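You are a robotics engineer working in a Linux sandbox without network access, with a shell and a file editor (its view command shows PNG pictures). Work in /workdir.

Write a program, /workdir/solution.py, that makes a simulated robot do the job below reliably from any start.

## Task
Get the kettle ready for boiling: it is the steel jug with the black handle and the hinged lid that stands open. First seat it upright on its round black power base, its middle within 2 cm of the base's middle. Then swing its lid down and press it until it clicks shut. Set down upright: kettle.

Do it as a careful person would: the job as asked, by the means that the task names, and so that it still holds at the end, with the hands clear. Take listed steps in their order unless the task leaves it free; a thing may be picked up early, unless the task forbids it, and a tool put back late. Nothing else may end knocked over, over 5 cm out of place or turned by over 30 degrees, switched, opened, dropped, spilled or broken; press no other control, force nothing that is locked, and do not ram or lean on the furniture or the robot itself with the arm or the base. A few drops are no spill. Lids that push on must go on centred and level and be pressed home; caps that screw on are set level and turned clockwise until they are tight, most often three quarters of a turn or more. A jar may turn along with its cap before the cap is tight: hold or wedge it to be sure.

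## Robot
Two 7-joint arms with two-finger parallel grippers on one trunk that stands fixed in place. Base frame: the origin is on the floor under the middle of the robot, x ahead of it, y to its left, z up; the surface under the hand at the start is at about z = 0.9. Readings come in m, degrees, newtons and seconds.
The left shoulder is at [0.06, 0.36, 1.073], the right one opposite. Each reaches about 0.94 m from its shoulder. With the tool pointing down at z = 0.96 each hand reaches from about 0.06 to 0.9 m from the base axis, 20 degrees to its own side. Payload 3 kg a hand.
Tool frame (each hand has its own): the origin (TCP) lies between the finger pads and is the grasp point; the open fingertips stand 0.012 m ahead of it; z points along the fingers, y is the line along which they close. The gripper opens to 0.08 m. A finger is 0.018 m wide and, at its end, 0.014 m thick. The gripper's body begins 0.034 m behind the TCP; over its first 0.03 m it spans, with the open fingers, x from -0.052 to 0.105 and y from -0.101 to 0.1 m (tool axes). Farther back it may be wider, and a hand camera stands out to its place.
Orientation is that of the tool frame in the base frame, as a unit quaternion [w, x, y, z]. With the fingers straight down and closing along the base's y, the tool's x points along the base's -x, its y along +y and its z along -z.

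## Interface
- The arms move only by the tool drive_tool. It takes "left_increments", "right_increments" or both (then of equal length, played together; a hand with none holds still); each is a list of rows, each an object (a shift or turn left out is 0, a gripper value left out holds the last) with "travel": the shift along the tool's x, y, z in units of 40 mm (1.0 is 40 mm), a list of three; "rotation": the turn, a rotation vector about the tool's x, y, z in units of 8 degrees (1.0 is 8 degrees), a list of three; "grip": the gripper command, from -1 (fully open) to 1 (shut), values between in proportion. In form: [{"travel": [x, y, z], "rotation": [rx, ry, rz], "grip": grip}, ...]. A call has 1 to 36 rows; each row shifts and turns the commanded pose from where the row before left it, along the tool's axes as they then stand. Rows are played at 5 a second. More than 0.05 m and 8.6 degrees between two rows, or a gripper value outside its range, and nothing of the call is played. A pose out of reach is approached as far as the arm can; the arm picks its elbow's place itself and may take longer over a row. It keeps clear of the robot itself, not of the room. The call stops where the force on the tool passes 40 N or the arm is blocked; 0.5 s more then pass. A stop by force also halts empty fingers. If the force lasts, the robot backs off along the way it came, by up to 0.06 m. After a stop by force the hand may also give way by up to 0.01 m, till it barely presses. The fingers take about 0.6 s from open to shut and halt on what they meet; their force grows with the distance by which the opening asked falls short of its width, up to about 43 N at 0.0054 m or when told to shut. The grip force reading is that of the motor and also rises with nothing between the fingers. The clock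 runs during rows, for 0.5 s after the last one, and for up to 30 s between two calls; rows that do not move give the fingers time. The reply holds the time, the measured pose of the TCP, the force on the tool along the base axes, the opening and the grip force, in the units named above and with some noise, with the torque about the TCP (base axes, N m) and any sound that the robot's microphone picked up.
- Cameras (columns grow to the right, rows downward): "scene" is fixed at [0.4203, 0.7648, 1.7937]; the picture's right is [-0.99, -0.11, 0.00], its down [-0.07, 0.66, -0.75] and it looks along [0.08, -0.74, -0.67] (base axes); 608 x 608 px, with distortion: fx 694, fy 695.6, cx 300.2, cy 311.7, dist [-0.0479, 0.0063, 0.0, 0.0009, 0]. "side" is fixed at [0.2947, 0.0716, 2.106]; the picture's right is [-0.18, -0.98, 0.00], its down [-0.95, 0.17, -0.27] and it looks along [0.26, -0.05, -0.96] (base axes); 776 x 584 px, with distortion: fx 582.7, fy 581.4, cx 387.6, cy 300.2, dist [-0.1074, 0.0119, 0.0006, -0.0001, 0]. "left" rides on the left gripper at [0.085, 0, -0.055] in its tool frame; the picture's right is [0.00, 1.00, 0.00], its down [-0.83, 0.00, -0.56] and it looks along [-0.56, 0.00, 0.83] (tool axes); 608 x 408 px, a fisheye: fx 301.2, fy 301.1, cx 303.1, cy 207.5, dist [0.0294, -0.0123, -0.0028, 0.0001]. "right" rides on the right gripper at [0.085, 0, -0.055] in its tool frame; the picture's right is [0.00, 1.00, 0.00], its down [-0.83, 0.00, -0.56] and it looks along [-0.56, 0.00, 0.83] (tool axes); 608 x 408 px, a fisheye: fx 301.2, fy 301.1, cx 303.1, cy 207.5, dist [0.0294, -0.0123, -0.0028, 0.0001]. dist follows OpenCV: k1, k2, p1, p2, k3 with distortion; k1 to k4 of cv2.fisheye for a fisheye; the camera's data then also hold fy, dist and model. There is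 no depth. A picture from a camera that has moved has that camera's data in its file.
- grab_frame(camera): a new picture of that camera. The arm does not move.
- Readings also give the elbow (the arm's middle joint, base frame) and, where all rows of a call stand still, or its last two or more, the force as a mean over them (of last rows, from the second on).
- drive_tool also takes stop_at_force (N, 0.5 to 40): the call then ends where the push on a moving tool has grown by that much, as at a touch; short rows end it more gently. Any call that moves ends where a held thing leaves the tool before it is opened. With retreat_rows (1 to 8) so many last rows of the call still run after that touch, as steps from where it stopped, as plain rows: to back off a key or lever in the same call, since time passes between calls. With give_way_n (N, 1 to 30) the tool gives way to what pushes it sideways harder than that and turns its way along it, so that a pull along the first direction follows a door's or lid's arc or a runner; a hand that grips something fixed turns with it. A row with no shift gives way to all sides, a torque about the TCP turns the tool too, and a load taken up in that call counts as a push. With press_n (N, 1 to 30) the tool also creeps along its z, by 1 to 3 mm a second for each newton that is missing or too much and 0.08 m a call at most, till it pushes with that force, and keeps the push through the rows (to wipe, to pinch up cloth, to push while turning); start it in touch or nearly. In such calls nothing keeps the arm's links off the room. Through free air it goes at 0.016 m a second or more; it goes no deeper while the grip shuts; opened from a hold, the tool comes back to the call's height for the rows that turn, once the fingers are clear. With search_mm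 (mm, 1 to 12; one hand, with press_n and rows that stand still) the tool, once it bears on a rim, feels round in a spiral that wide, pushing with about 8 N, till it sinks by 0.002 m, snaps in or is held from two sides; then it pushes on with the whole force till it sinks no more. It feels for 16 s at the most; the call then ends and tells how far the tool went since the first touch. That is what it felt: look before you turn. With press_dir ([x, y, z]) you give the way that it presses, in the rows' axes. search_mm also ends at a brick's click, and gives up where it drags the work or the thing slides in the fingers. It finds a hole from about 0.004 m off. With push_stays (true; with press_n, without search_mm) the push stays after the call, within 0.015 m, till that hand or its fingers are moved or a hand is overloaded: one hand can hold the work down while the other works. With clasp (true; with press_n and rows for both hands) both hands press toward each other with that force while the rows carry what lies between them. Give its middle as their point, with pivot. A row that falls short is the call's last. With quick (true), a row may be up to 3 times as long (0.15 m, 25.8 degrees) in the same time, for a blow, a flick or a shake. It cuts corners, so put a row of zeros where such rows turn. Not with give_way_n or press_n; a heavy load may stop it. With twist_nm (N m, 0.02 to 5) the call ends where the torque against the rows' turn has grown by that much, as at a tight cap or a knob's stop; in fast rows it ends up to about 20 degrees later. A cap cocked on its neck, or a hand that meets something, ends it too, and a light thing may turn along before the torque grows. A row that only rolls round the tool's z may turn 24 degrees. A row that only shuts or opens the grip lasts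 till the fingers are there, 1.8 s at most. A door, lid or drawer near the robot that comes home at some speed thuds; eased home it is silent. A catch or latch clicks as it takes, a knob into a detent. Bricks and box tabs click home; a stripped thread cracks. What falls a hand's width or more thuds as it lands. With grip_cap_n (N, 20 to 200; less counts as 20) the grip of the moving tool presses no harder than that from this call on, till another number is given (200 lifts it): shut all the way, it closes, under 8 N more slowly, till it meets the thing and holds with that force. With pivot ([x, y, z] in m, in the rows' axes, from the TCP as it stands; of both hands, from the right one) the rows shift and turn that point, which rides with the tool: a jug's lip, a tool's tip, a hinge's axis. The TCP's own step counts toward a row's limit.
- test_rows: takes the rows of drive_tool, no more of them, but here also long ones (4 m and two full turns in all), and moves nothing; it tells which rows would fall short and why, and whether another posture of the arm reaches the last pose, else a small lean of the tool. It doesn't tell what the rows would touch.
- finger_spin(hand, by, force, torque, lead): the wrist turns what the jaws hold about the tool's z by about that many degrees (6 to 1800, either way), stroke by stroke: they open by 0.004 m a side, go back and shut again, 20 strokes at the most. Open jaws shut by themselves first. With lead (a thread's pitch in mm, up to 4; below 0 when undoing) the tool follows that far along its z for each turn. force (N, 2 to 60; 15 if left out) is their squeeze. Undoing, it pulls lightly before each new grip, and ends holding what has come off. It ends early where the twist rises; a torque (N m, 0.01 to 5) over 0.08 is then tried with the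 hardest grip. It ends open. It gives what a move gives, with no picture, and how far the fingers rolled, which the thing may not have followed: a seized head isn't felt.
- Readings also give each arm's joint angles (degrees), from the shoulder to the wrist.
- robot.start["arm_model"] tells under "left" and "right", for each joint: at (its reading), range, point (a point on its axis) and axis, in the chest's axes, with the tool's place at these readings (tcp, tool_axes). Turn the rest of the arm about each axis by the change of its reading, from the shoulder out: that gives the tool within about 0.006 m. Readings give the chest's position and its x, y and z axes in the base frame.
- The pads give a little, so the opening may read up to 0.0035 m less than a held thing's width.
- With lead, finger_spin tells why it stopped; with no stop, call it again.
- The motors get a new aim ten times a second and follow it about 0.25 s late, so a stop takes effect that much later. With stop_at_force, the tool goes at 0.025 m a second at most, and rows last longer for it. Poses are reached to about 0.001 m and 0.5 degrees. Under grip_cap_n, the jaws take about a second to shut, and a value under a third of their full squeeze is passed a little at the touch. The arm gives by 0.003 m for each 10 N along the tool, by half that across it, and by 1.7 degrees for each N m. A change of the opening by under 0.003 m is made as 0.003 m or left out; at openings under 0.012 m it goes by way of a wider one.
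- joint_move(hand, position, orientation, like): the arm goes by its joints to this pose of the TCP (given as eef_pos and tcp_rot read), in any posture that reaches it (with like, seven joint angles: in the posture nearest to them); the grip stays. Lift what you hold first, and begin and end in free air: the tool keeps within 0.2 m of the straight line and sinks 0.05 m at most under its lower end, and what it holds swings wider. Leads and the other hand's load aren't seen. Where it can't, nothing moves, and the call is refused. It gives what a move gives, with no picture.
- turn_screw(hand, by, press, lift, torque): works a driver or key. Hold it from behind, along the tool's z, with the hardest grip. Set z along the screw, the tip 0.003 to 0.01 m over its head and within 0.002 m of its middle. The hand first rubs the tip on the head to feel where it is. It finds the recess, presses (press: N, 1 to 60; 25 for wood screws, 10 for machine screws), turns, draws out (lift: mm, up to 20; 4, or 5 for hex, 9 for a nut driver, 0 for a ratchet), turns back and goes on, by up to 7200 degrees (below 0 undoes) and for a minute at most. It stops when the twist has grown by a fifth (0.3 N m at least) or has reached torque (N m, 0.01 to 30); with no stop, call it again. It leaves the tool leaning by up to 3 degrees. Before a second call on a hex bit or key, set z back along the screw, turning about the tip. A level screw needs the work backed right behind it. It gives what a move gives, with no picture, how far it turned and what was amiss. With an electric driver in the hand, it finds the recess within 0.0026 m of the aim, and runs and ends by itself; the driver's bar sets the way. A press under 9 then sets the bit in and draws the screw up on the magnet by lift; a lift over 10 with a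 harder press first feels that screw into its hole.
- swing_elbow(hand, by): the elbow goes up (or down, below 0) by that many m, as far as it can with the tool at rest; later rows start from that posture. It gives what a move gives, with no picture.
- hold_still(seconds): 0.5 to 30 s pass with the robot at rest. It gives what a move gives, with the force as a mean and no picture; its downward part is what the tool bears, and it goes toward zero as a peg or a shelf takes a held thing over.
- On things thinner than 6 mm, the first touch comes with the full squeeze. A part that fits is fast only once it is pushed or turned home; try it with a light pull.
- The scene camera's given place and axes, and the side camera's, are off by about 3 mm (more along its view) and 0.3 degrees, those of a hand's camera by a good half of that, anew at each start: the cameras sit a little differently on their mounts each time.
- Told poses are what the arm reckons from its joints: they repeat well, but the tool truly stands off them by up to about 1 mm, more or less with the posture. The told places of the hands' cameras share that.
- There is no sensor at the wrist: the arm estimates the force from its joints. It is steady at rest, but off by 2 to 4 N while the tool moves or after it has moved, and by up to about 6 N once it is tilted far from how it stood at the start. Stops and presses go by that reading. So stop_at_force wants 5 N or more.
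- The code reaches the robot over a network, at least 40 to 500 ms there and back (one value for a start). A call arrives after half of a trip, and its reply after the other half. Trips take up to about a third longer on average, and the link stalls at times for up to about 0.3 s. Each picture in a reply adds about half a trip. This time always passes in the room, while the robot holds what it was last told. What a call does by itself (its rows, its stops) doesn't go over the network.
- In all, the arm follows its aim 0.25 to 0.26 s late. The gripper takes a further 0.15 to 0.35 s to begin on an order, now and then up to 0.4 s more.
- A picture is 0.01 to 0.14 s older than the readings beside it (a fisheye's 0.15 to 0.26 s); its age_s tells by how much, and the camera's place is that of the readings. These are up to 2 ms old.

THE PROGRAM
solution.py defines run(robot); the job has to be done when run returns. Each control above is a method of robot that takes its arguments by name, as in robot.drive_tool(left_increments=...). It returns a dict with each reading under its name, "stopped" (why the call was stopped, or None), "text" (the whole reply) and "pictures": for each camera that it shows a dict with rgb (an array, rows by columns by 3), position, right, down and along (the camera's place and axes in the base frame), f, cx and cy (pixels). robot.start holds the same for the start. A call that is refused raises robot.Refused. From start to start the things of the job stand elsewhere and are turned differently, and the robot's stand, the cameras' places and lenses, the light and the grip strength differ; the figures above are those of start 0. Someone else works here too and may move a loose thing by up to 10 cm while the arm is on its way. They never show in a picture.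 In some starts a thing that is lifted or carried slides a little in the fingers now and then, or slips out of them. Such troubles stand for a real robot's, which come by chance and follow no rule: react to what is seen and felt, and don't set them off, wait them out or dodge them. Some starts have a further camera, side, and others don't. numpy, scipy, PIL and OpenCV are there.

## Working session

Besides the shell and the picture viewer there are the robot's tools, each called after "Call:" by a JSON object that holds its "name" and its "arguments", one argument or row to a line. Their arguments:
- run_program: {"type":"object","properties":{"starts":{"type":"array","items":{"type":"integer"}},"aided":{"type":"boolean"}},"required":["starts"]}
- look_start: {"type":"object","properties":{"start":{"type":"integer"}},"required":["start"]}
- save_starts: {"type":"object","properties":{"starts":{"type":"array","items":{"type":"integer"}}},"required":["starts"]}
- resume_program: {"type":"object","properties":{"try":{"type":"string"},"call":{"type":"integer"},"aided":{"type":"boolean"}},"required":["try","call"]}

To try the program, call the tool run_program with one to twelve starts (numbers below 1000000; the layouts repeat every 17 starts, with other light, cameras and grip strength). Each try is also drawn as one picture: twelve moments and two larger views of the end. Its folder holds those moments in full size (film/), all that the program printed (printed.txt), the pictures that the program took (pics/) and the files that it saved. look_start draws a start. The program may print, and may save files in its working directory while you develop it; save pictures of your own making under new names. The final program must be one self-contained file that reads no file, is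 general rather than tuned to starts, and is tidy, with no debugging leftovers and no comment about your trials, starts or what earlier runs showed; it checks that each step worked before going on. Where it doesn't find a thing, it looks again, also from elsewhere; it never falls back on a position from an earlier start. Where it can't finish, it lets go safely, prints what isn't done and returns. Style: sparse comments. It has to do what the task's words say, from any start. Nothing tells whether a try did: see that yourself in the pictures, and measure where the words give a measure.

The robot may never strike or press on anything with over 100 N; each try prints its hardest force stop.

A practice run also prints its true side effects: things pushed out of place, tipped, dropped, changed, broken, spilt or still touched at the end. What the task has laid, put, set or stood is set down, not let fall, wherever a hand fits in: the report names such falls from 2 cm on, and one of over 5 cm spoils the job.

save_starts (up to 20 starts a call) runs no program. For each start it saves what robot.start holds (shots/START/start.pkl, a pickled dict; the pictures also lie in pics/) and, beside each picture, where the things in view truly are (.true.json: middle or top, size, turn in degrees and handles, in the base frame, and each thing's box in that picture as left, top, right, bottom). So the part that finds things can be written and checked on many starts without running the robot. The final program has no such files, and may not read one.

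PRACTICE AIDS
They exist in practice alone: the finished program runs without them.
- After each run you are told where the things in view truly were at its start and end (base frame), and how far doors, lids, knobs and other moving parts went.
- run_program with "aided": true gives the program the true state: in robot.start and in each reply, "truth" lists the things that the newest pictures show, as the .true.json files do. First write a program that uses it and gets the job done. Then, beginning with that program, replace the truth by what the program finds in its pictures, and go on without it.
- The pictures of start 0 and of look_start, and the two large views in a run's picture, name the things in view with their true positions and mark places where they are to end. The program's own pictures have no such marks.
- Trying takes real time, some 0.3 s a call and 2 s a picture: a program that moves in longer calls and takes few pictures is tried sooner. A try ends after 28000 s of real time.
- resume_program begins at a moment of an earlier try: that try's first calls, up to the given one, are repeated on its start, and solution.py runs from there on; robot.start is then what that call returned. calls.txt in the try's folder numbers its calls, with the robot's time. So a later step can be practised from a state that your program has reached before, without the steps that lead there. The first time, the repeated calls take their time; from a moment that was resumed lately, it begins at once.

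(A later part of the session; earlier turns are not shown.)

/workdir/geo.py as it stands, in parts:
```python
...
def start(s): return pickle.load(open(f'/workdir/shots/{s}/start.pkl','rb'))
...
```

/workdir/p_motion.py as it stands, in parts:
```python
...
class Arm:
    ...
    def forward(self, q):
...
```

```bash
cd /workdir; ls runs; cut -c1-190 runs/005*/printed.txt | grep -v margins
```

```text
002_start0
003_start1
004_start3
005_start0
005_start8
  TRUE kettle [0.49   0.1804 0.9001] yaw -90.0 tilt 0.0 foot 0.9 lid 82.0
  TRUE base [0.868, -0.157, 0.911] 0 -132.0
    l watch t 2.4 [0.29 0.43 1.33] err 0.6 0.4 F [-1.4, 0.9, 0.9] w 0.0801 q [ 13 -59 -17 126  -4 102 -51] m 40
    r turn_kettle t 7.4 [ 0.49  -0.038  1.127] err 0.3 0.2 F [-1.0, -0.8, -0.8] w 0.0801 q [ 32 -12  -4 132  54  50 -94] m 42
  TRUE kettle [0.49   0.1804 0.9001] yaw -90.0 tilt 0.0 foot 0.9 lid 82.0
    r turn_kettle t 10.5 [0.49  0.019 1.07 ] err 0.5 0.2 F [0.6, -1.6, -1.7] w 0.0801 q [ 36  -3  -1 131  61  41 -99] m 43
  TRUE kettle [0.49   0.1804 0.9001] yaw -90.0 tilt 0.0 foot 0.9 lid 82.0
    r turn_kettle t 12.4 [0.49  0.019 1.071] err 0.9 0.2 F [0.2, -1.3, -1.7] w 0.0801 q [ 36  -3  -1 131  61  41 -99] m 43
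    r turn_kettle t 15.4 [0.489 0.054 1.035] err 0.7 0.4 F [0.5, -1.3, -1.3] w 0.0801 q [  38    3    2  128   67   37 -103] m 46
      drive t 17.7 F [0.0, -3.1, 0.0] T [-0.17, 0.09, 0.24] w 0.023 43.0
    r turn_kettle t 19.7 [0.461 0.058 1.035] err 0.6 0.3 F [1.0, -2.4, -1.3] w 0.023 q [ 42  -1   5 134  75  21 -96] m 40
      drive t 21.9 F [0.1, -1.3, -1.4] T [0.16, -0.15, 0.03] w 0.0795 0.0
    r turn_kettle t 23.6 [ 0.443 -0.018  1.112] err 0.9 0.3 F [1.3, -1.4, -2.6] w 0.0795 q [ 36 -19   3 144  59  31 -83] m 30
  TRUE kettle [0.4903 0.1812 0.8999] yaw -103.2 tilt 0.1 foot 0.9 lid 81.9
    r take t 27.4 [0.371 0.024 1.151] err 1.2 0.3 F [1.4, -1.4, -0.9] w 0.0496 q [  3 -42  53 155   9   6 -59] m 19
  TRUE kettle [0.4903 0.1812 0.8999] yaw -103.2 tilt 0.1 foot 0.9 lid 81.9
    r take t 30.8 [0.41  0.07  1.079] err 0.6 0.4 F [0.0, -2.2, -0.6] w 0.0496 q [-37 -82  94 152  14 -32 -17] m 1
  TRUE kettle [0.4903 0.1812 0.8999] yaw -103.2 tilt 0.1 foot 0.9 lid 81.9
    r take t 33.4 [0.423 0.076 1.079] err 1.0 0.5 F [-0.4, -1.9, -1.8] w 0.0496 q [-40 -86  91 150   5 -33  -8] m 0
      ! drive_tool None ["right hand out of reach, approached as far as the arm can: row 1 (row 1: the arm would meet the robot's body; short by 0.003 m and 0.0 degrees)"]
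    r take t 34.5 [0.428 0.079 1.079] err 45.1 0.5 F [-0.6, -2.6, -2.1] w 0.0496 q [-41 -87  90 150   2 -33  -4] m 0
      hold_ t 36.7 F [-0.4, -2.6, -2.1] T [0.09, -0.31, 0.25] w 0.0496 0.0
      drive t 39.1 F [-0.5, -2.7, -2.0] T [0.09, -0.3, 0.25] w 0.0 33.1
    r take t 42.7 [0.47  0.093 1.102] err 1.8 0.7 F [0.5, -3.1, 0.3] w 0.0 q [-49 -83  89 142   2 -32  -9] m 1
      hold_ t 44.1 F [0.3, -2.9, 1.1] T [-0.01, -0.35, 0.41] w 0.0 33.2
  TRUE kettle [0.5001 0.1831 0.9   ] yaw -94.1 tilt 0.1 foot 0.9 lid 81.8
      ! drive_tool None ["right hand out of reach, approached as far as the arm can: row 10 (row 10: the arm would meet the robot's body; short by 0.007 m and 2.0 degrees)"]
    r carry t 48.5 [ 0.438 -0.008  1.116] err 211.4 23.5 F [0.2, -3.1, 0.0] w 0.0 q [-32 -87  85 154   4  -5  -9] m 12
      hold_ t 50.0 F [0.4, -2.8, 0.0] T [0.14, 0.04, 0.43] w 0.0 33.3
    l watch t 53.0 [0.46  0.203 1.331] err 0.7 0.2 F [-1.7, -0.6, 0.1] w 0.0801 q [ 17 -36   0 124  13  66 -27] m 50
  TRUE kettle [0.5001 0.1831 0.9   ] yaw -94.1 tilt 0.1 foot 0.9 lid 81.8
  TRUE base [0.868, -0.157, 0.911] 0 -132.0
    r carry t 62.0 [ 0.688 -0.242  1.147] err 2.5 0.4 F [0.3, -0.9, 1.3] w 0.0 q [-84 -81  84 123 -10  22   0] m 18
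      hold_ t 63.4 F [0.3, -1.7, 1.3] T [0.32, -0.07, 0.15] w 0.0 32.9
  TRUE kettle [0.5001 0.1831 0.9   ] yaw -94.1 tilt 0.1 foot 0.9 lid 81.8
  TRUE base [0.868, -0.157, 0.911] 0 -132.0
    r carry t 80.6 [ 0.686 -0.584  1.176] err 1.3 0.3 F [1.3, 0.2, 0.2] w 0.0 q [-123  -80   85  103   -9   49   -3] m 19
    r carry t 82.3 [ 0.686 -0.584  1.168] err 0.5 0.4 F [1.1, 0.3, 1.4] w 0.0 q [-123  -80   85  103   -9   49   -3] m 19
      hold_ t 83.8 F [0.9, 0.2, 1.3] T [0.37, -0.13, 0.1] w 0.0 33.2
  TRUE kettle [0.5001 0.1831 0.9   ] yaw -94.1 tilt 0.1 foot 0.9 lid 81.8
      drive t 87.4 F [1.1, 0.6, 1.4] T [0.34, -0.12, 0.04] w 0.0498 0.0
    r carry t 89.5 [ 0.693 -0.515  1.168] err 0.3 0.0 F [0.7, -1.8, 1.6] w 0.0498 q [-118  -81   85  100   -8   57   -4] m 18
  TRUE base [0.868, -0.157, 0.911] 0 -132.0
  TRUE kettle [0.5001 0.1831 0.9   ] yaw -94.1 tilt 0.1 foot 0.9 lid 81.8
      ! drive_tool None ['right hand out of reach, approached as far as the arm can: row 21 (row 21: the arm would meet the other arm; short by 0.025 m and 1.0 degrees)']
      ! drive_tool None ['right hand out of reach, approached as far as the arm can: row 1 (row 1: the arm would meet the other arm; short by 0.0 m and 6.0 degrees)']
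    r close_lid t 98.3 [ 0.474 -0.056  1.184] err 82.0 172.2 F [0.7, -0.1, 1.2] w 0.0 q [-83 -34 116  82 -17 117  13] m 48
      ! drive_tool None ['right hand out of reach, approached as far as the arm can: row 1 (row 1: the arm would meet the other arm; short by 0.004 m and 7.0 degrees)']
    r close_lid t 99.4 [ 0.474 -0.056  1.184] err 104.6 172.2 F [0.7, -0.3, 1.2] w 0.0 q [-83 -34 116  82 -17 117  13] m 48
  TRUE kettle [0.5001 0.1831 0.9   ] yaw -94.1 tilt 0.1 foot 0.9 lid 81.8
      ! drive_tool None ['right hand out of reach, approached as far as the arm can: row 1 (row 1: the arm would meet the other arm; short by 0.006 m and 7.0 degrees)']
    r close_lid t 102.0 [ 0.474 -0.056  1.184] err 170.7 172.2 F [0.6, -0.1, 1.2] w 0.0 q [-83 -34 116  82 -17 117  13] m 48
      hold_ t 103.5 F [0.7, -0.1, 1.2] T [0.28, -0.05, -0.1] w 0.0 33.0
  TRUE kettle [0.5001 0.1831 0.9   ] yaw -94.1 tilt 0.1 foot 0.9 lid 81.8
      ! drive_tool None ['right hand out of reach, approached as far as the arm can: row 1 (row 1: the arm would meet the other arm; short by 0.007 m and 7.0 degrees)']
    r close_lid t 105.4 [ 0.474 -0.056  1.184] err 197.0 172.2 F [0.5, -0.2, 1.3] w 0.0 q [-83 -34 116  82 -17 117  13] m 48
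      hold_ t 106.8 F [0.7, -0.1, 1.1] T [0.27, -0.06, -0.1] w 0.0 33.0
  TRUE kettle [0.5001 0.1831 0.9   ] yaw -94.1 tilt 0.1 foot 0.9 lid 81.8
      ! drive_tool None ['right hand out of reach, approached as far as the arm can: row 1 (row 1: the arm would meet the other arm; short by 0.008 m and 7.0 degrees)']
    r close_lid t 108.7 [ 0.474 -0.056  1.184] err 221.8 172.2 F [0.6, -0.1, 1.1] w 0.0 q [-83 -34 116  82 -17 117  13] m 48
      hold_ t 110.2 F [0.5, -0.2, 1.1] T [0.27, -0.06, -0.09] w 0.0 32.5
  TRUE kettle [0.5001 0.1831 0.9   ] yaw -94.1 tilt 0.1 foot 0.9 lid 81.8
      ! drive_tool None ['right hand out of reach, approached as far as the arm can: row 1 (row 1: the arm would meet the other arm; short by 0.009 m and 7.0 degrees)']
    r close_lid t 112.1 [ 0.474 -0.056  1.184] err 238.2 172.2 F [0.7, -0.3, 1.2] w 0.0 q [-83 -34 116  82 -17 117  13] m 48
      hold_ t 113.5 F [0.8, -0.2, 1.1] T [0.27, -0.06, -0.11] w 0.0 32.7
  TRUE kettle [0.5001 0.1831 0.9   ] yaw -94.1 tilt 0.1 foot 0.9 lid 81.8
    r close_lid t 143.6 [ 0.463 -0.059  1.179] err 249.7 163.1 F [0.1, -0.8, 0.6] w 0.0 q [-99 -24 139  81 -20 122  30] m 25
      hold_ t 145.0 F [0.0, -0.8, 0.5] T [0.31, -0.08, 0.04] w 0.0 32.4
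    r close_lid t 174.1 [ 0.462 -0.06   1.179] err 252.1 161.5 F [-0.5, -0.6, 0.3] w 0.0 q [-100  -24  139   81  -18  122   31] m 25
      hold_ t 175.6 F [-0.2, -0.6, 0.2] T [0.23, -0.12, -0.02] w 0.0 33.2
    r close_lid t 204.8 [ 0.462 -0.06   1.179] err 252.5 161.5 F [-0.2, -0.8, 0.1] w 0.0 q [-100  -24  139   81  -18  122   31] m 25
      hold_ t 206.3 F [-0.2, -0.6, 0.2] T [0.24, -0.13, -0.03] w 0.0 32.5
    r close_lid t 235.6 [ 0.462 -0.06   1.179] err 252.9 161.5 F [-0.2, -0.6, 0.3] w 0.0 q [-100  -24  139   81  -18  122   31] m 25
      hold_ t 237.0 F [-0.3, -0.7, 0.2] T [0.26, -0.14, -0.01] w 0.0 32.6
    r close_lid t 266.3 [ 0.462 -0.06   1.179] err 253.4 161.5 F [-0.3, -0.6, 0.3] w 0.0 q [-100  -24  139   81  -18  122   31] m 25
      hold_ t 267.7 F [-0.2, -0.5, 0.4] T [0.25, -0.11, 0.0] w 0.0 33.1
    r close_lid t 297.0 [ 0.462 -0.06   1.179] err 254.0 161.5 F [-0.2, -0.7, 0.2] w 0.0 q [-100  -24  139   81  -18  122   31] m 25
      hold_ t 298.4 F [-0.2, -0.6, 0.2] T [0.23, -0.13, -0.01] w 0.0 33.1
  TRUE kettle [0.5001 0.1831 0.9   ] yaw -94.1 tilt 0.1 foot 0.9 lid 81.8
      ! drive_tool None ['right hand out of reach, approached as far as the arm can: row 1 (row 1: the arm would meet the other arm; short by 0.01 m and 7.0 degrees)']
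    r close_lid t 300.3 [ 0.462 -0.06   1.179] err 189.4 161.5 F [-0.4, -0.8, 0.2] w 0.0 q [-100  -24  139   81  -18  122   31] m 25
  TRUE kettle [0.5001 0.1831 0.9   ] yaw -94.1 tilt 0.1 foot 0.9 lid 81.8
  TRUE base [0.868, -0.157, 0.911] 0 -132.0
  TRUE kettle [0.443  0.0174 0.9001] yaw -90.0 tilt 0.0 foot 0.9 lid 82.0
  TRUE base [0.725, -0.298, 0.911] 0 27.0
    l watch t 2.5 [0.28  0.267 1.33 ] err 0.3 0.3 F [-0.2, 0.9, 1.8] w 0.08 q [ 31 -58  -6 128   1  99 -30] m 41
    r turn_kettle t 7.2 [ 0.443 -0.201  1.127] err 0.5 0.2 F [2.4, -1.3, 0.3] w 0.08 q [ 33 -32 -24 147  38  59 -98] m 27
  TRUE kettle [0.443  0.0174 0.9001] yaw -90.0 tilt 0.0 foot 0.9 lid 82.0
    r turn_kettle t 8.9 [ 0.442 -0.144  1.071] err 1.3 0.3 F [1.2, -3.0, 0.8] w 0.08 q [  40  -25  -21  150   48   47 -102] m 24
  TRUE kettle [0.443  0.0174 0.9001] yaw -90.0 tilt 0.0 foot 0.9 lid 82.0
    r turn_kettle t 10.1 [ 0.444 -0.145  1.071] err 1.4 0.3 F [0.8, -2.7, -0.2] w 0.08 q [  40  -25  -22  150   48   48 -103] m 24
    r turn_kettle t 12.8 [ 0.443 -0.109  1.034] err 0.7 0.3 F [1.2, -2.5, 0.0] w 0.08 q [  44  -18  -20  150   56   42 -108] m 24
      drive t 15.2 F [1.7, -1.3, -0.2] T [0.29, -0.31, -0.11] w 0.023 30.3
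    r turn_kettle t 19.3 [ 0.345 -0.064  1.034] err 1.1 0.3 F [-1.6, -0.9, -0.4] w 0.023 q [ 35 -24  30 156 116  -8 -92] m 18
      drive t 21.4 F [0.0, -1.1, 0.0] T [0.35, 0.01, -0.18] w 0.0796 0.1
    r turn_kettle t 22.9 [ 0.286 -0.112  1.113] err 0.9 0.2 F [-1.7, 0.1, -1.8] w 0.0796 q [  71  -39   -2  153  137  -33 -120] m 0
  TRUE kettle [0.4346 0.0252 0.8998] yaw -134.7 tilt 0.2 foot 0.9 lid 81.9
      ! drive_tool None ['right hand out of reach, approached as far as the arm can: row 3 (row 3: joint 5, 6 at its end (1 is at the shoulder); short by 0.01 m and 7.0 degrees)']
    r take t 24.4 [ 0.281 -0.1    1.118] err 68.9 54.4 F [-1.0, 0.1, -1.0] w 0.0496 q [  39  -35   22  144  163  -33 -155] m 0
  TRUE kettle [0.4346 0.0252 0.8998] yaw -134.7 tilt 0.2 foot 0.9 lid 81.9
      ! drive_tool None ['right hand out of reach, approached as far as the arm can: row 6 (row 6: joint 5, 6 at its end (1 is at the shoulder); short by 0.007 m and 7.0 degrees)']
    r take t 26.8 [ 0.293 -0.07   1.101] err 49.9 45.3 F [-2.5, -0.2, 0.5] w 0.0496 q [  -4  -46   70  139  164  -33 -158] m 0
  TRUE kettle [0.4346 0.0252 0.8998] yaw -134.7 tilt 0.2 foot 0.9 lid 81.9
      ! drive_tool None ["right hand out of reach, approached as far as the arm can: row 4 (row 4: the arm would meet the robot's body; short by 0.004 m and 3.0 degrees)"]
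    r take t 28.8 [ 0.309 -0.051  1.089] err 27.2 23.0 F [-4.7, 0.2, -0.2] w 0.0496 q [ -19  -62   86  135  164  -33 -161] m 0
      ! drive_tool None ["right hand out of reach, approached as far as the arm can: row 1 (row 1: the arm would meet the robot's body; short by 0.008 m and 3.0 degrees)"]
    r take t 29.6 [ 0.311 -0.05   1.089] err 63.4 22.6 F [-4.1, 0.4, 1.0] w 0.0496 q [ -20  -63   87  134  164  -33 -161] m 0
      hold_ t 31.1 F [-4.2, 0.4, 1.0] T [0.29, -0.05, -0.13] w 0.0496 0.0
      drive t 32.9 F [-4.3, 0.4, 1.0] T [0.27, -0.06, -0.11] w 0.0 23.5
      ! drive_tool None ["right hand out of reach, approached as far as the arm can: row 1 (row 1: the arm would meet the robot's body; short by 0.003 m and 1.0 degrees)"]
    r take t 33.8 [ 0.312 -0.051  1.089] err 62.6 22.0 F [-4.0, -0.7, 0.9] w 0.0 q [ -20  -63   87  134  163  -32 -161] m 0
      hold_ t 35.0 F [-3.9, -0.6, 0.8] T [0.32, 0.01, -0.04] w 0.0 23.2
  TRUE kettle [0.4346 0.0252 0.8998] yaw -134.7 tilt 0.2 foot 0.9 lid 81.9
      ! drive_tool None ['right hand out of reach, approached as far as the arm can: row 2 (row 2: joint 5, 6 at its end (1 is at the shoulder); short by 0.013 m and 3.0 degrees)']
    r carry t 36.6 [ 0.313 -0.052  1.103] err 209.2 30.4 F [-2.5, -0.1, -1.9] w 0.0 q [ -19  -62   84  135  163  -33 -162] m 0
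      hold_ t 37.7 F [-2.5, 0.0, -1.9] T [0.25, -0.19, -0.28] w 0.0 23.2
    l watch t 40.0 [0.46  0.149 1.331] err 1.6 0.1 F [-0.3, -0.4, 1.8] w 0.08 q [ 37 -31 -11 119  10  69 -35] m 55
  TRUE kettle [0.4346 0.0252 0.8998] yaw -134.7 tilt 0.2 foot 0.9 lid 81.9
  TRUE base [0.725, -0.298, 0.911] 0 27.0
      ! drive_tool None ['right hand out of reach, approached as far as the arm can: row 5 (row 5: joint 5, 6 at its end (1 is at the shoulder); short by 0.01 m and 2.0 degrees)']
    r carry t 42.2 [ 0.334 -0.096  1.109] err 323.7 24.0 F [-2.7, 0.6, 0.8] w 0.0 q [ -21  -63   82  138  163  -33 -164] m 0
      hold_ t 43.4 F [-2.6, 0.5, 0.8] T [0.39, 0.2, -0.15] w 0.0 23.2
  TRUE kettle [0.4346 0.0252 0.8998] yaw -134.7 tilt 0.2 foot 0.9 lid 81.9
  TRUE base [0.725, -0.298, 0.911] 0 27.0
    r carry t 59.4 [ 0.576 -0.353  1.138] err 1.2 0.3 F [-4.6, 2.4, 0.2] w 0.0 q [ -80  -52   91  125  138  -22 -148] m 11
    r carry t 60.9 [ 0.575 -0.353  1.13 ] err 1.3 0.3 F [-3.4, 1.0, 0.2] w 0.0 q [ -81  -53   92  125  138  -22 -147] m 12
      hold_ t 62.0 F [-3.3, 1.0, 0.1] T [0.32, 0.08, 0.1] w 0.0 22.9
  TRUE kettle [0.4346 0.0252 0.8998] yaw -134.7 tilt 0.2 foot 0.9 lid 81.9
      drive t 64.4 F [-3.2, 1.0, -0.5] T [0.31, -0.01, -0.02] w 0.0504 0.0
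    r carry t 66.3 [ 0.526 -0.308  1.15 ] err 0.5 0.1 F [-3.0, 1.9, 0.3] w 0.0504 q [ -68  -50   87  128  140  -30 -150] m 3
  TRUE base [0.725, -0.298, 0.911] 0 27.0
  TRUE kettle [0.4346 0.0252 0.8998] yaw -134.7 tilt 0.2 foot 0.9 lid 81.9
      ! drive_tool None ['right hand out of reach, approached as far as the arm can: row 4 (row 4: joint 5, 6 at its end (1 is at the shoulder); short by 0.015 m and 1.0 degrees)']
    r close_lid t 68.8 [ 0.501 -0.287  1.194] err 317.2 142.1 F [-3.3, 0.4, 0.6] w 0.0 q [ -64  -56   75  123  163  -33 -193] m 0
      ! drive_tool None ['right hand out of reach, approached as far as the arm can: row 16 (row 16: joint 2, 7 at its end (1 is at the shoulder); short by 0.011 m and 7.0 degrees)']
    r close_lid t 72.7 [ 0.385 -0.131  1.19 ] err 75.3 40.9 F [-1.5, -2.0, -0.2] w 0.0 q [ -20  -99   66  167  120   41 -209] m 0
  TRUE kettle [0.4346 0.0252 0.8998] yaw -134.7 tilt 0.2 foot 0.9 lid 81.9
      ! drive_tool None ['right hand out of reach, approached as far as the arm can: row 1 (row 1: joint 2, 7 at its end (1 is at the shoulder); short by 0.003 m and 3.0 degrees)']
    r close_lid t 74.0 [ 0.383 -0.125  1.191] err 101.4 39.4 F [-2.5, -3.0, -0.3] w 0.0 q [ -20  -98   65  166  119   41 -209] m 0
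      hold_ t 75.2 F [-2.6, -3.1, -0.3] T [0.47, -0.17, -0.11] w 0.0 23.2
  TRUE kettle [0.4346 0.0252 0.8998] yaw -134.7 tilt 0.2 foot 0.9 lid 81.9
      ! drive_tool None ['right hand out of reach, approached as far as the arm can: row 1 (row 1: joint 2, 7 at its end (1 is at the shoulder); short by 0.005 m and 3.0 degrees)']
    r close_lid t 76.3 [ 0.382 -0.121  1.19 ] err 118.1 38.3 F [-0.9, -2.5, -0.9] w 0.0 q [ -20  -98   65  166  118   42 -209] m 0
      hold_ t 77.5 F [-1.0, -2.4, -0.8] T [0.45, -0.21, -0.13] w 0.0 23.1
  TRUE kettle [0.4346 0.0252 0.8998] yaw -134.7 tilt 0.2 foot 0.9 lid 81.9
      ! drive_tool None ['right hand out of reach, approached as far as the arm can: row 1 (row 1: joint 2, 7 at its end (1 is at the shoulder); short by 0.006 m and 2.0 degrees)']
    r close_lid t 78.6 [ 0.381 -0.117  1.19 ] err 135.7 37.7 F [-0.4, -1.3, -0.1] w 0.0 q [ -20  -99   65  166  117   43 -208] m 0
      hold_ t 79.8 F [-0.4, -1.4, -0.1] T [0.41, -0.18, -0.24] w 0.0 23.8
  TRUE kettle [0.4346 0.0252 0.8998] yaw -134.7 tilt 0.2 foot 0.9 lid 81.9
      ! drive_tool None ['right hand out of reach, approached as far as the arm can: row 1 (row 1: joint 2, 7 at its end (1 is at the shoulder); short by 0.006 m and 2.0 degrees)']
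    r close_lid t 80.9 [ 0.382 -0.112  1.19 ] err 146.6 36.9 F [-1.3, -1.7, 0.6] w 0.0 q [ -21  -99   65  165  117   43 -209] m 0
      hold_ t 82.1 F [-1.2, -2.0, 0.3] T [0.39, -0.12, -0.2] w 0.0 23.4
  TRUE kettle [0.4346 0.0252 0.8998] yaw -134.7 tilt 0.2 foot 0.9 lid 81.9
    r close_lid t 100.0 [ 0.39  -0.045  1.181] err 91.4 27.1 F [-0.7, -3.5, -0.1] w 0.0 q [ -26  -99   66  157  113   52 -209] m 0
      hold_ t 101.1 F [-0.6, -3.5, -0.1] T [0.44, -0.23, -0.12] w 0.0 23.6
    r close_lid t 111.9 [ 0.39  -0.045  1.181] err 93.0 27.1 F [-0.7, -3.4, -0.2] w 0.0 q [ -26  -99   66  157  113   52 -209] m 0
      hold_ t 113.0 F [-0.8, -3.5, -0.3] T [0.46, -0.23, -0.12] w 0.0 23.4
    r close_lid t 124.0 [ 0.39  -0.045  1.181] err 94.2 27.1 F [-0.8, -3.4, -0.4] w 0.0 q [ -26  -99   66  157  113   52 -209] m 0
      hold_ t 125.1 F [-0.8, -3.4, -0.3] T [0.46, -0.23, -0.14] w 0.0 23.5
    r close_lid t 136.1 [ 0.39  -0.045  1.181] err 95.5 27.1 F [-0.8, -3.3, -0.4] w 0.0 q [ -26  -99   66  157  113   52 -209] m 0
      hold_ t 137.2 F [-0.8, -3.3, -0.4] T [0.44, -0.25, -0.13] w 0.0 22.8
    r close_lid t 148.3 [ 0.39  -0.045  1.181] err 96.9 27.1 F [-0.7, -3.3, -0.5] w 0.0 q [ -26  -99   66  157  113   52 -209] m 0
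      hold_ t 149.5 F [-0.8, -3.5, -0.4] T [0.44, -0.22, -0.11] w 0.0 23.2
    r close_lid t 160.8 [ 0.39  -0.045  1.181] err 98.4 27.1 F [-0.7, -3.4, -0.5] w 0.0 q [ -26  -99   66  157  113   52 -209] m 0
      hold_ t 162.0 F [-0.6, -3.3, -0.5] T [0.45, -0.24, -0.12] w 0.0 23.1
  TRUE kettle [0.4318 0.0261 0.9   ] yaw -137.0 tilt 0.2 foot 0.9 lid 76.2
      ! drive_tool None ['right hand out of reach, approached as far as the arm can: row 1 (row 1: joint 2, 7 at its end (1 is at the shoulder); short by 0.014 m and 5.0 degrees)']
    r close_lid t 163.1 [ 0.39  -0.045  1.181] err 36.8 27.1 F [-0.7, -3.3, -0.6] w 0.0 q [ -26  -99   66  157  113   52 -209] m 0
  TRUE kettle [0.4318 0.0261 0.9   ] yaw -137.0 tilt 0.2 foot 0.9 lid 76.2
  TRUE base [0.725, -0.298, 0.911] 0 27.0
```

```bash
cd /workdir
cat > cal.py <<'E'
exec(open('p_motion.py').read())
from geo import start
np.set_printoptions(precision=0,suppress=True,linewidth=200)
def follow(A,q,p1,R1,W,k=0,n=30):
    q=np.array(q,float);p0,R0,_,_=A.forward(q[None]);p0,R0=p0[0],R0[0]
    rv=Rotation.from_matrix(R0.T@R1).as_rotvec()
    for s in np.linspace(0,1,n+1)[1:]:
        p=p0+s*(p1-p0);R=R0@Rotation.from_rotvec(rv*s).as_matrix()
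        for it in range(4):
            t,M,P,Ax=[v[0] for v in A.forward(q[None])]
            e=np.r_[p-t,0.3*Rotation.from_matrix(R@M.T).as_rotvec()]
            J=np.hstack([np.cross(Ax,t-P),0.3*Ax]).T
            Ji=(W[:,None]*J.T)@np.linalg.inv(J@(W[:,None]*J.T)+1e-5*np.eye(6))
            q=q+np.degrees(Ji@e)
            if it==0 and k: 
                mid=(A.low+A.high)/2;h=(A.high-A.low)/2
                q=q-k*(np.eye(7)-Ji@J)@(((q-mid)/h)**3)
    return q
A=Arm(start(1),'right')
Q=[start(1)['right_joint angles'],[7.2,-32.0,27.5,129.9,-3.3,53.4,35.9],[-40.0,-34.8,70.6,144.2,-33.9,1.2,75.1],[-65.4,-35.0,85.9,138.9,-35.5,-9.4,74.2],[-41.3,-25.5,68.8,132.2,-32.7,10.5,66.0],[67.3,-21.9,-41.6,146.1,13.0,7.5,-35.0],[114.5,-31.7,-96.9,112.3,15.0,45.8,-77.9],[5.6,-46.3,11.7,160.8,23.2,-0.6,-13.9],[22.3,-56.7,-34.1,156.8,14.7,14.8,-47.2],[17.5,15.6,-11.3,107.7,-0.5,31.9,7.8]]
for a,b in zip(Q,Q[1:]):
    p,R,_,_=A.forward(np.array([b]))
    print(np.array(b),follow(A,a,p[0],R[0],np.ones(7)),follow(A,a,p[0],R[0],np.ones(7),3))
E
python3 cal.py
```

```text
[  7. -32.  28. 130.  -3.  53.  36.] [  7. -32.  27. 130.  -3.  53.  36.] [  6. -32.  28. 130.  -2.  53.  35.]
[-40. -35.  71. 144. -34.   1.  75.] [-40. -35.  71. 144. -33.   1.  74.] [-40. -36.  72. 145. -26.   0.  69.]
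[-65. -35.  86. 139. -36.  -9.  74.] [-65. -35.  86. 139. -36.  -9.  75.] [-65. -35.  87. 140. -25. -10.  65.]
[-41. -26.  69. 132. -33.  10.  66.] [-41. -25.  69. 132. -33.  11.  66.] [-43. -28.  71. 133. -24.   9.  60.]
[ 67. -22. -42. 146.  13.   8. -35.] [ 71. -23. -46. 146.   4.   7. -29.] [ 70. -23. -45. 146.   6.   7. -30.]
[114. -32. -97. 112.  15.  46. -78.] [114. -34. -95. 112.  11.  45. -75.] [114. -32. -96. 112.  14.  46. -77.]
[  6. -46.  12. 161.  23.  -1. -14.] [  6. -46.  12. 161.  24.  -1. -14.] [  5. -46.  13. 161.  26.  -0. -16.]
[ 22. -57. -34. 157.  15.  15. -47.] [ 22. -57. -34. 157.  15.  15. -48.] [ 21. -56. -33. 157.  19.  15. -50.]
[ 18.  16. -11. 108.  -0.  32.   8.] [ 18.  16. -12. 108.  -0.  32.   8.] [ 17.  16. -11. 108.  -1.  32.   8.]
```

```bash
cd /workdir && ls -la && cat p_motion.py
```

```text
total 108
drwxr-xr-x  7 agent agent  4096 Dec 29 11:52 .
drwxr-xr-x 22 root  root   4096 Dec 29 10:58 ..
-rw-r--r--  1 agent agent  1420 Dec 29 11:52 cal.py
-rw-r--r--  1 agent agent   667 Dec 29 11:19 crop.py
drwxr-xr-x  2 agent agent  4096 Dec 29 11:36 dev
-rw-r--r--  1 agent agent  2160 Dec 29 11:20 geo.py
-rw-r--r--  1 agent agent  1402 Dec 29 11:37 k1.py
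-rw-r--r--  1 agent agent   840 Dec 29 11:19 mont.py
-rw-r--r--  1 agent agent   547 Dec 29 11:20 o.py
-rw-r--r--  1 agent agent  1564 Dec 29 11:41 p_debug.py
-rw-r--r--  1 agent agent  5919 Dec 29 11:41 p_job0.py
-rw-r--r--  1 agent agent  5070 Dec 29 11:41 p_motion.py
-rw-r--r--  1 agent agent   841 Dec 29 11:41 p_truth.py
drwxr-xr-x  2 agent agent  4096 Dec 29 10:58 pics
-rw-r--r--  1 agent agent   840 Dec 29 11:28 rect.py
-rw-r--r--  1 agent agent   379 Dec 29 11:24 rm.py
drwxr-xr-x  7 agent agent  4096 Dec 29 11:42 runs
drwxr-xr-x 19 agent agent  4096 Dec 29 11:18 shots
-rw-r--r--  1 agent agent 13394 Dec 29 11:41 solution.py
drwxr-xr-x  3 agent agent  4096 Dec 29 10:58 start0
-rw-r--r--  1 agent agent   580 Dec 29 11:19 summ.py
import cv2
import numpy as np
from scipy.spatial.transform import Rotation

UP = np.array([0.0, 0.0, 1.0])
COUNTER = 0.9


class Trouble(Exception):
    pass


def unit(v):
    return v / (np.linalg.norm(v, axis=-1, keepdims=True) + 1e-12)


def heading(deg):
    a = np.radians(deg)
    return np.stack([np.cos(a), np.sin(a), np.zeros_like(a)], -1)


def azimuth(v):
    return np.degrees(np.arctan2(v[1], v[0]))


def wrap(deg):
    return (deg + 180) % 360 - 180


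def turn(axis, deg):
    return Rotation.from_rotvec(np.asarray(axis, float) * np.radians(deg)).as_matrix()


def pointing(az, pitch, roll=0):
    """Tool axes for fingers that point along az, pitched down; unrolled, the camera is underneath."""
    level = np.column_stack([-UP, heading(az + 90), heading(az)])
    return turn(heading(az + 90), pitch) @ level @ turn(UP, roll)


class Arm:
    def __init__(self, start, hand):
        model = start["arm_model"][hand]
        chest, origin = np.array(start["chest axes"]).T, np.array(start["chest position"])
        self.zero = np.array(model["at"])
        self.low, self.high = np.array(model["range"]).T
        self.points = np.array(model["point"]) @ chest.T + origin
        self.axes = unit(np.array(model["axis"]) @ chest.T)
        self.tcp = chest @ np.array(model["tcp"]) + origin
        self.tool = Rotation.from_matrix(chest @ np.array(model["tool_axes"]).T).as_matrix()
        self.shoulder = self.points[0]

    def forward(self, q):
        rot, shift = np.tile(np.eye(3), (len(q), 1, 1)), np.zeros((len(q), 3))
        points, axes = np.empty((len(q), 7, 3)), np.empty((len(q), 7, 3))
        for i in range(7):
            points[:, i], axes[:, i] = rot @ self.points[i] + shift, rot @ self.axes[i]
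            rot = rot @ turn(self.axes[i], (q[:, i] - self.zero[i])[:, None])
            shift = points[:, i] - rot @ self.points[i]
        return rot @ self.tcp + shift, rot @ self.tool, points, axes

    def margins(self, poses, wrist):
        """Degrees left to the nearest joint limit at each pose, elbow up, from the given wrist posture."""
        goal, goal_rot = np.array([p for p, _ in poses]), np.array([r for _, r in poses])
        q = np.array([[azimuth(p - self.shoulder), 10, 0, 110, *wrist] for p in goal])
        free = [0, 1, 3, 4, 5, 6]
        for _ in range(50):
            tcp, rot, points, axes = self.forward(q)
            error = np.hstack([goal - tcp, 0.3 * Rotation.from_matrix(goal_rot @ rot.transpose(0, 2, 1)).as_rotvec()])
            jac = np.concatenate([np.cross(axes, tcp[:, None] - points), 0.3 * axes], 2)[:, free]
            step = np.degrees(np.linalg.solve(jac @ jac.transpose(0, 2, 1) + 1e-4 * np.eye(6), jac @ error[..., None]))
            q[:, free] += step[..., 0] * np.minimum(1, 15 / (np.abs(step).max(1) + 1e-9))
        margin = np.minimum(q - self.low, self.high - q).min(1)
        return np.where(np.abs(error).max(1) < 1e-3, margin, -90.0)


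class Body:
    def __init__(self, robot):
        self.robot = robot
        self.state = robot.start
        self.heard = ""
        self.arms = {hand: Arm(robot.start, hand) for hand in ("left", "right")}

    def call(self, control, **args):
        self.state = getattr(self.robot, control)(**args)
        self.heard += self.state["text"]
        debug_call(self, control, args)
        return self.state["stopped"]

    def pose(self, hand):
        w, x, y, z = self.state[hand + "_tcp_rot"]
        return np.array(self.state[hand + "_eef_pos"]), Rotation.from_quat([x, y, z, w]).as_matrix()

    def rows(self, hand, poses, step, spin):
        at, rot = self.pose(hand)
        rows = []
        for goal, goal_rot in poses:
            swing = Rotation.from_matrix(rot.T @ goal_rot).as_rotvec(degrees=True)
            n = max(1, int(np.ceil(max(np.linalg.norm(goal - at) / step, np.linalg.norm(swing) / spin))))
            for _ in range(n):
                rows.append({"travel": (rot.T @ (goal - at) / n / 0.04).tolist(), "rotation": (swing / n / 8).tolist()})
                rot = rot @ turn(swing / n, 1)
            at = goal
        return rows

    def move(self, hand, *poses, step=0.03, spin=7.0, width=None, **options):
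        """Drives through the poses; returns why it was stopped, or None."""
        rows = self.rows(hand, poses, step, spin)
        if width is not None:
            rows[0]["grip"] = 1 - width / 0.04
        for i in range(0, len(rows), 36):
            stopped = self.call("drive_tool", **{hand + "_increments": rows[i:i + 36]}, **options)
            if stopped:
                break
        debug_move(self, hand, poses[-1])
        return stopped

    def grip(self, hand, width):
        self.call("drive_tool", **{hand + "_increments": [{"grip": 1 - width / 0.04}] * 3})
        return self.state[hand + "_grip_width"]

    def force(self, hand):
        self.call("hold_still", seconds=0.5)
        return np.array(self.state[hand + "_wrist_force"])

    def look(self, *cameras):
        return [debug_pic(self.robot.grab_frame(camera=name), name) for name in cameras]
```

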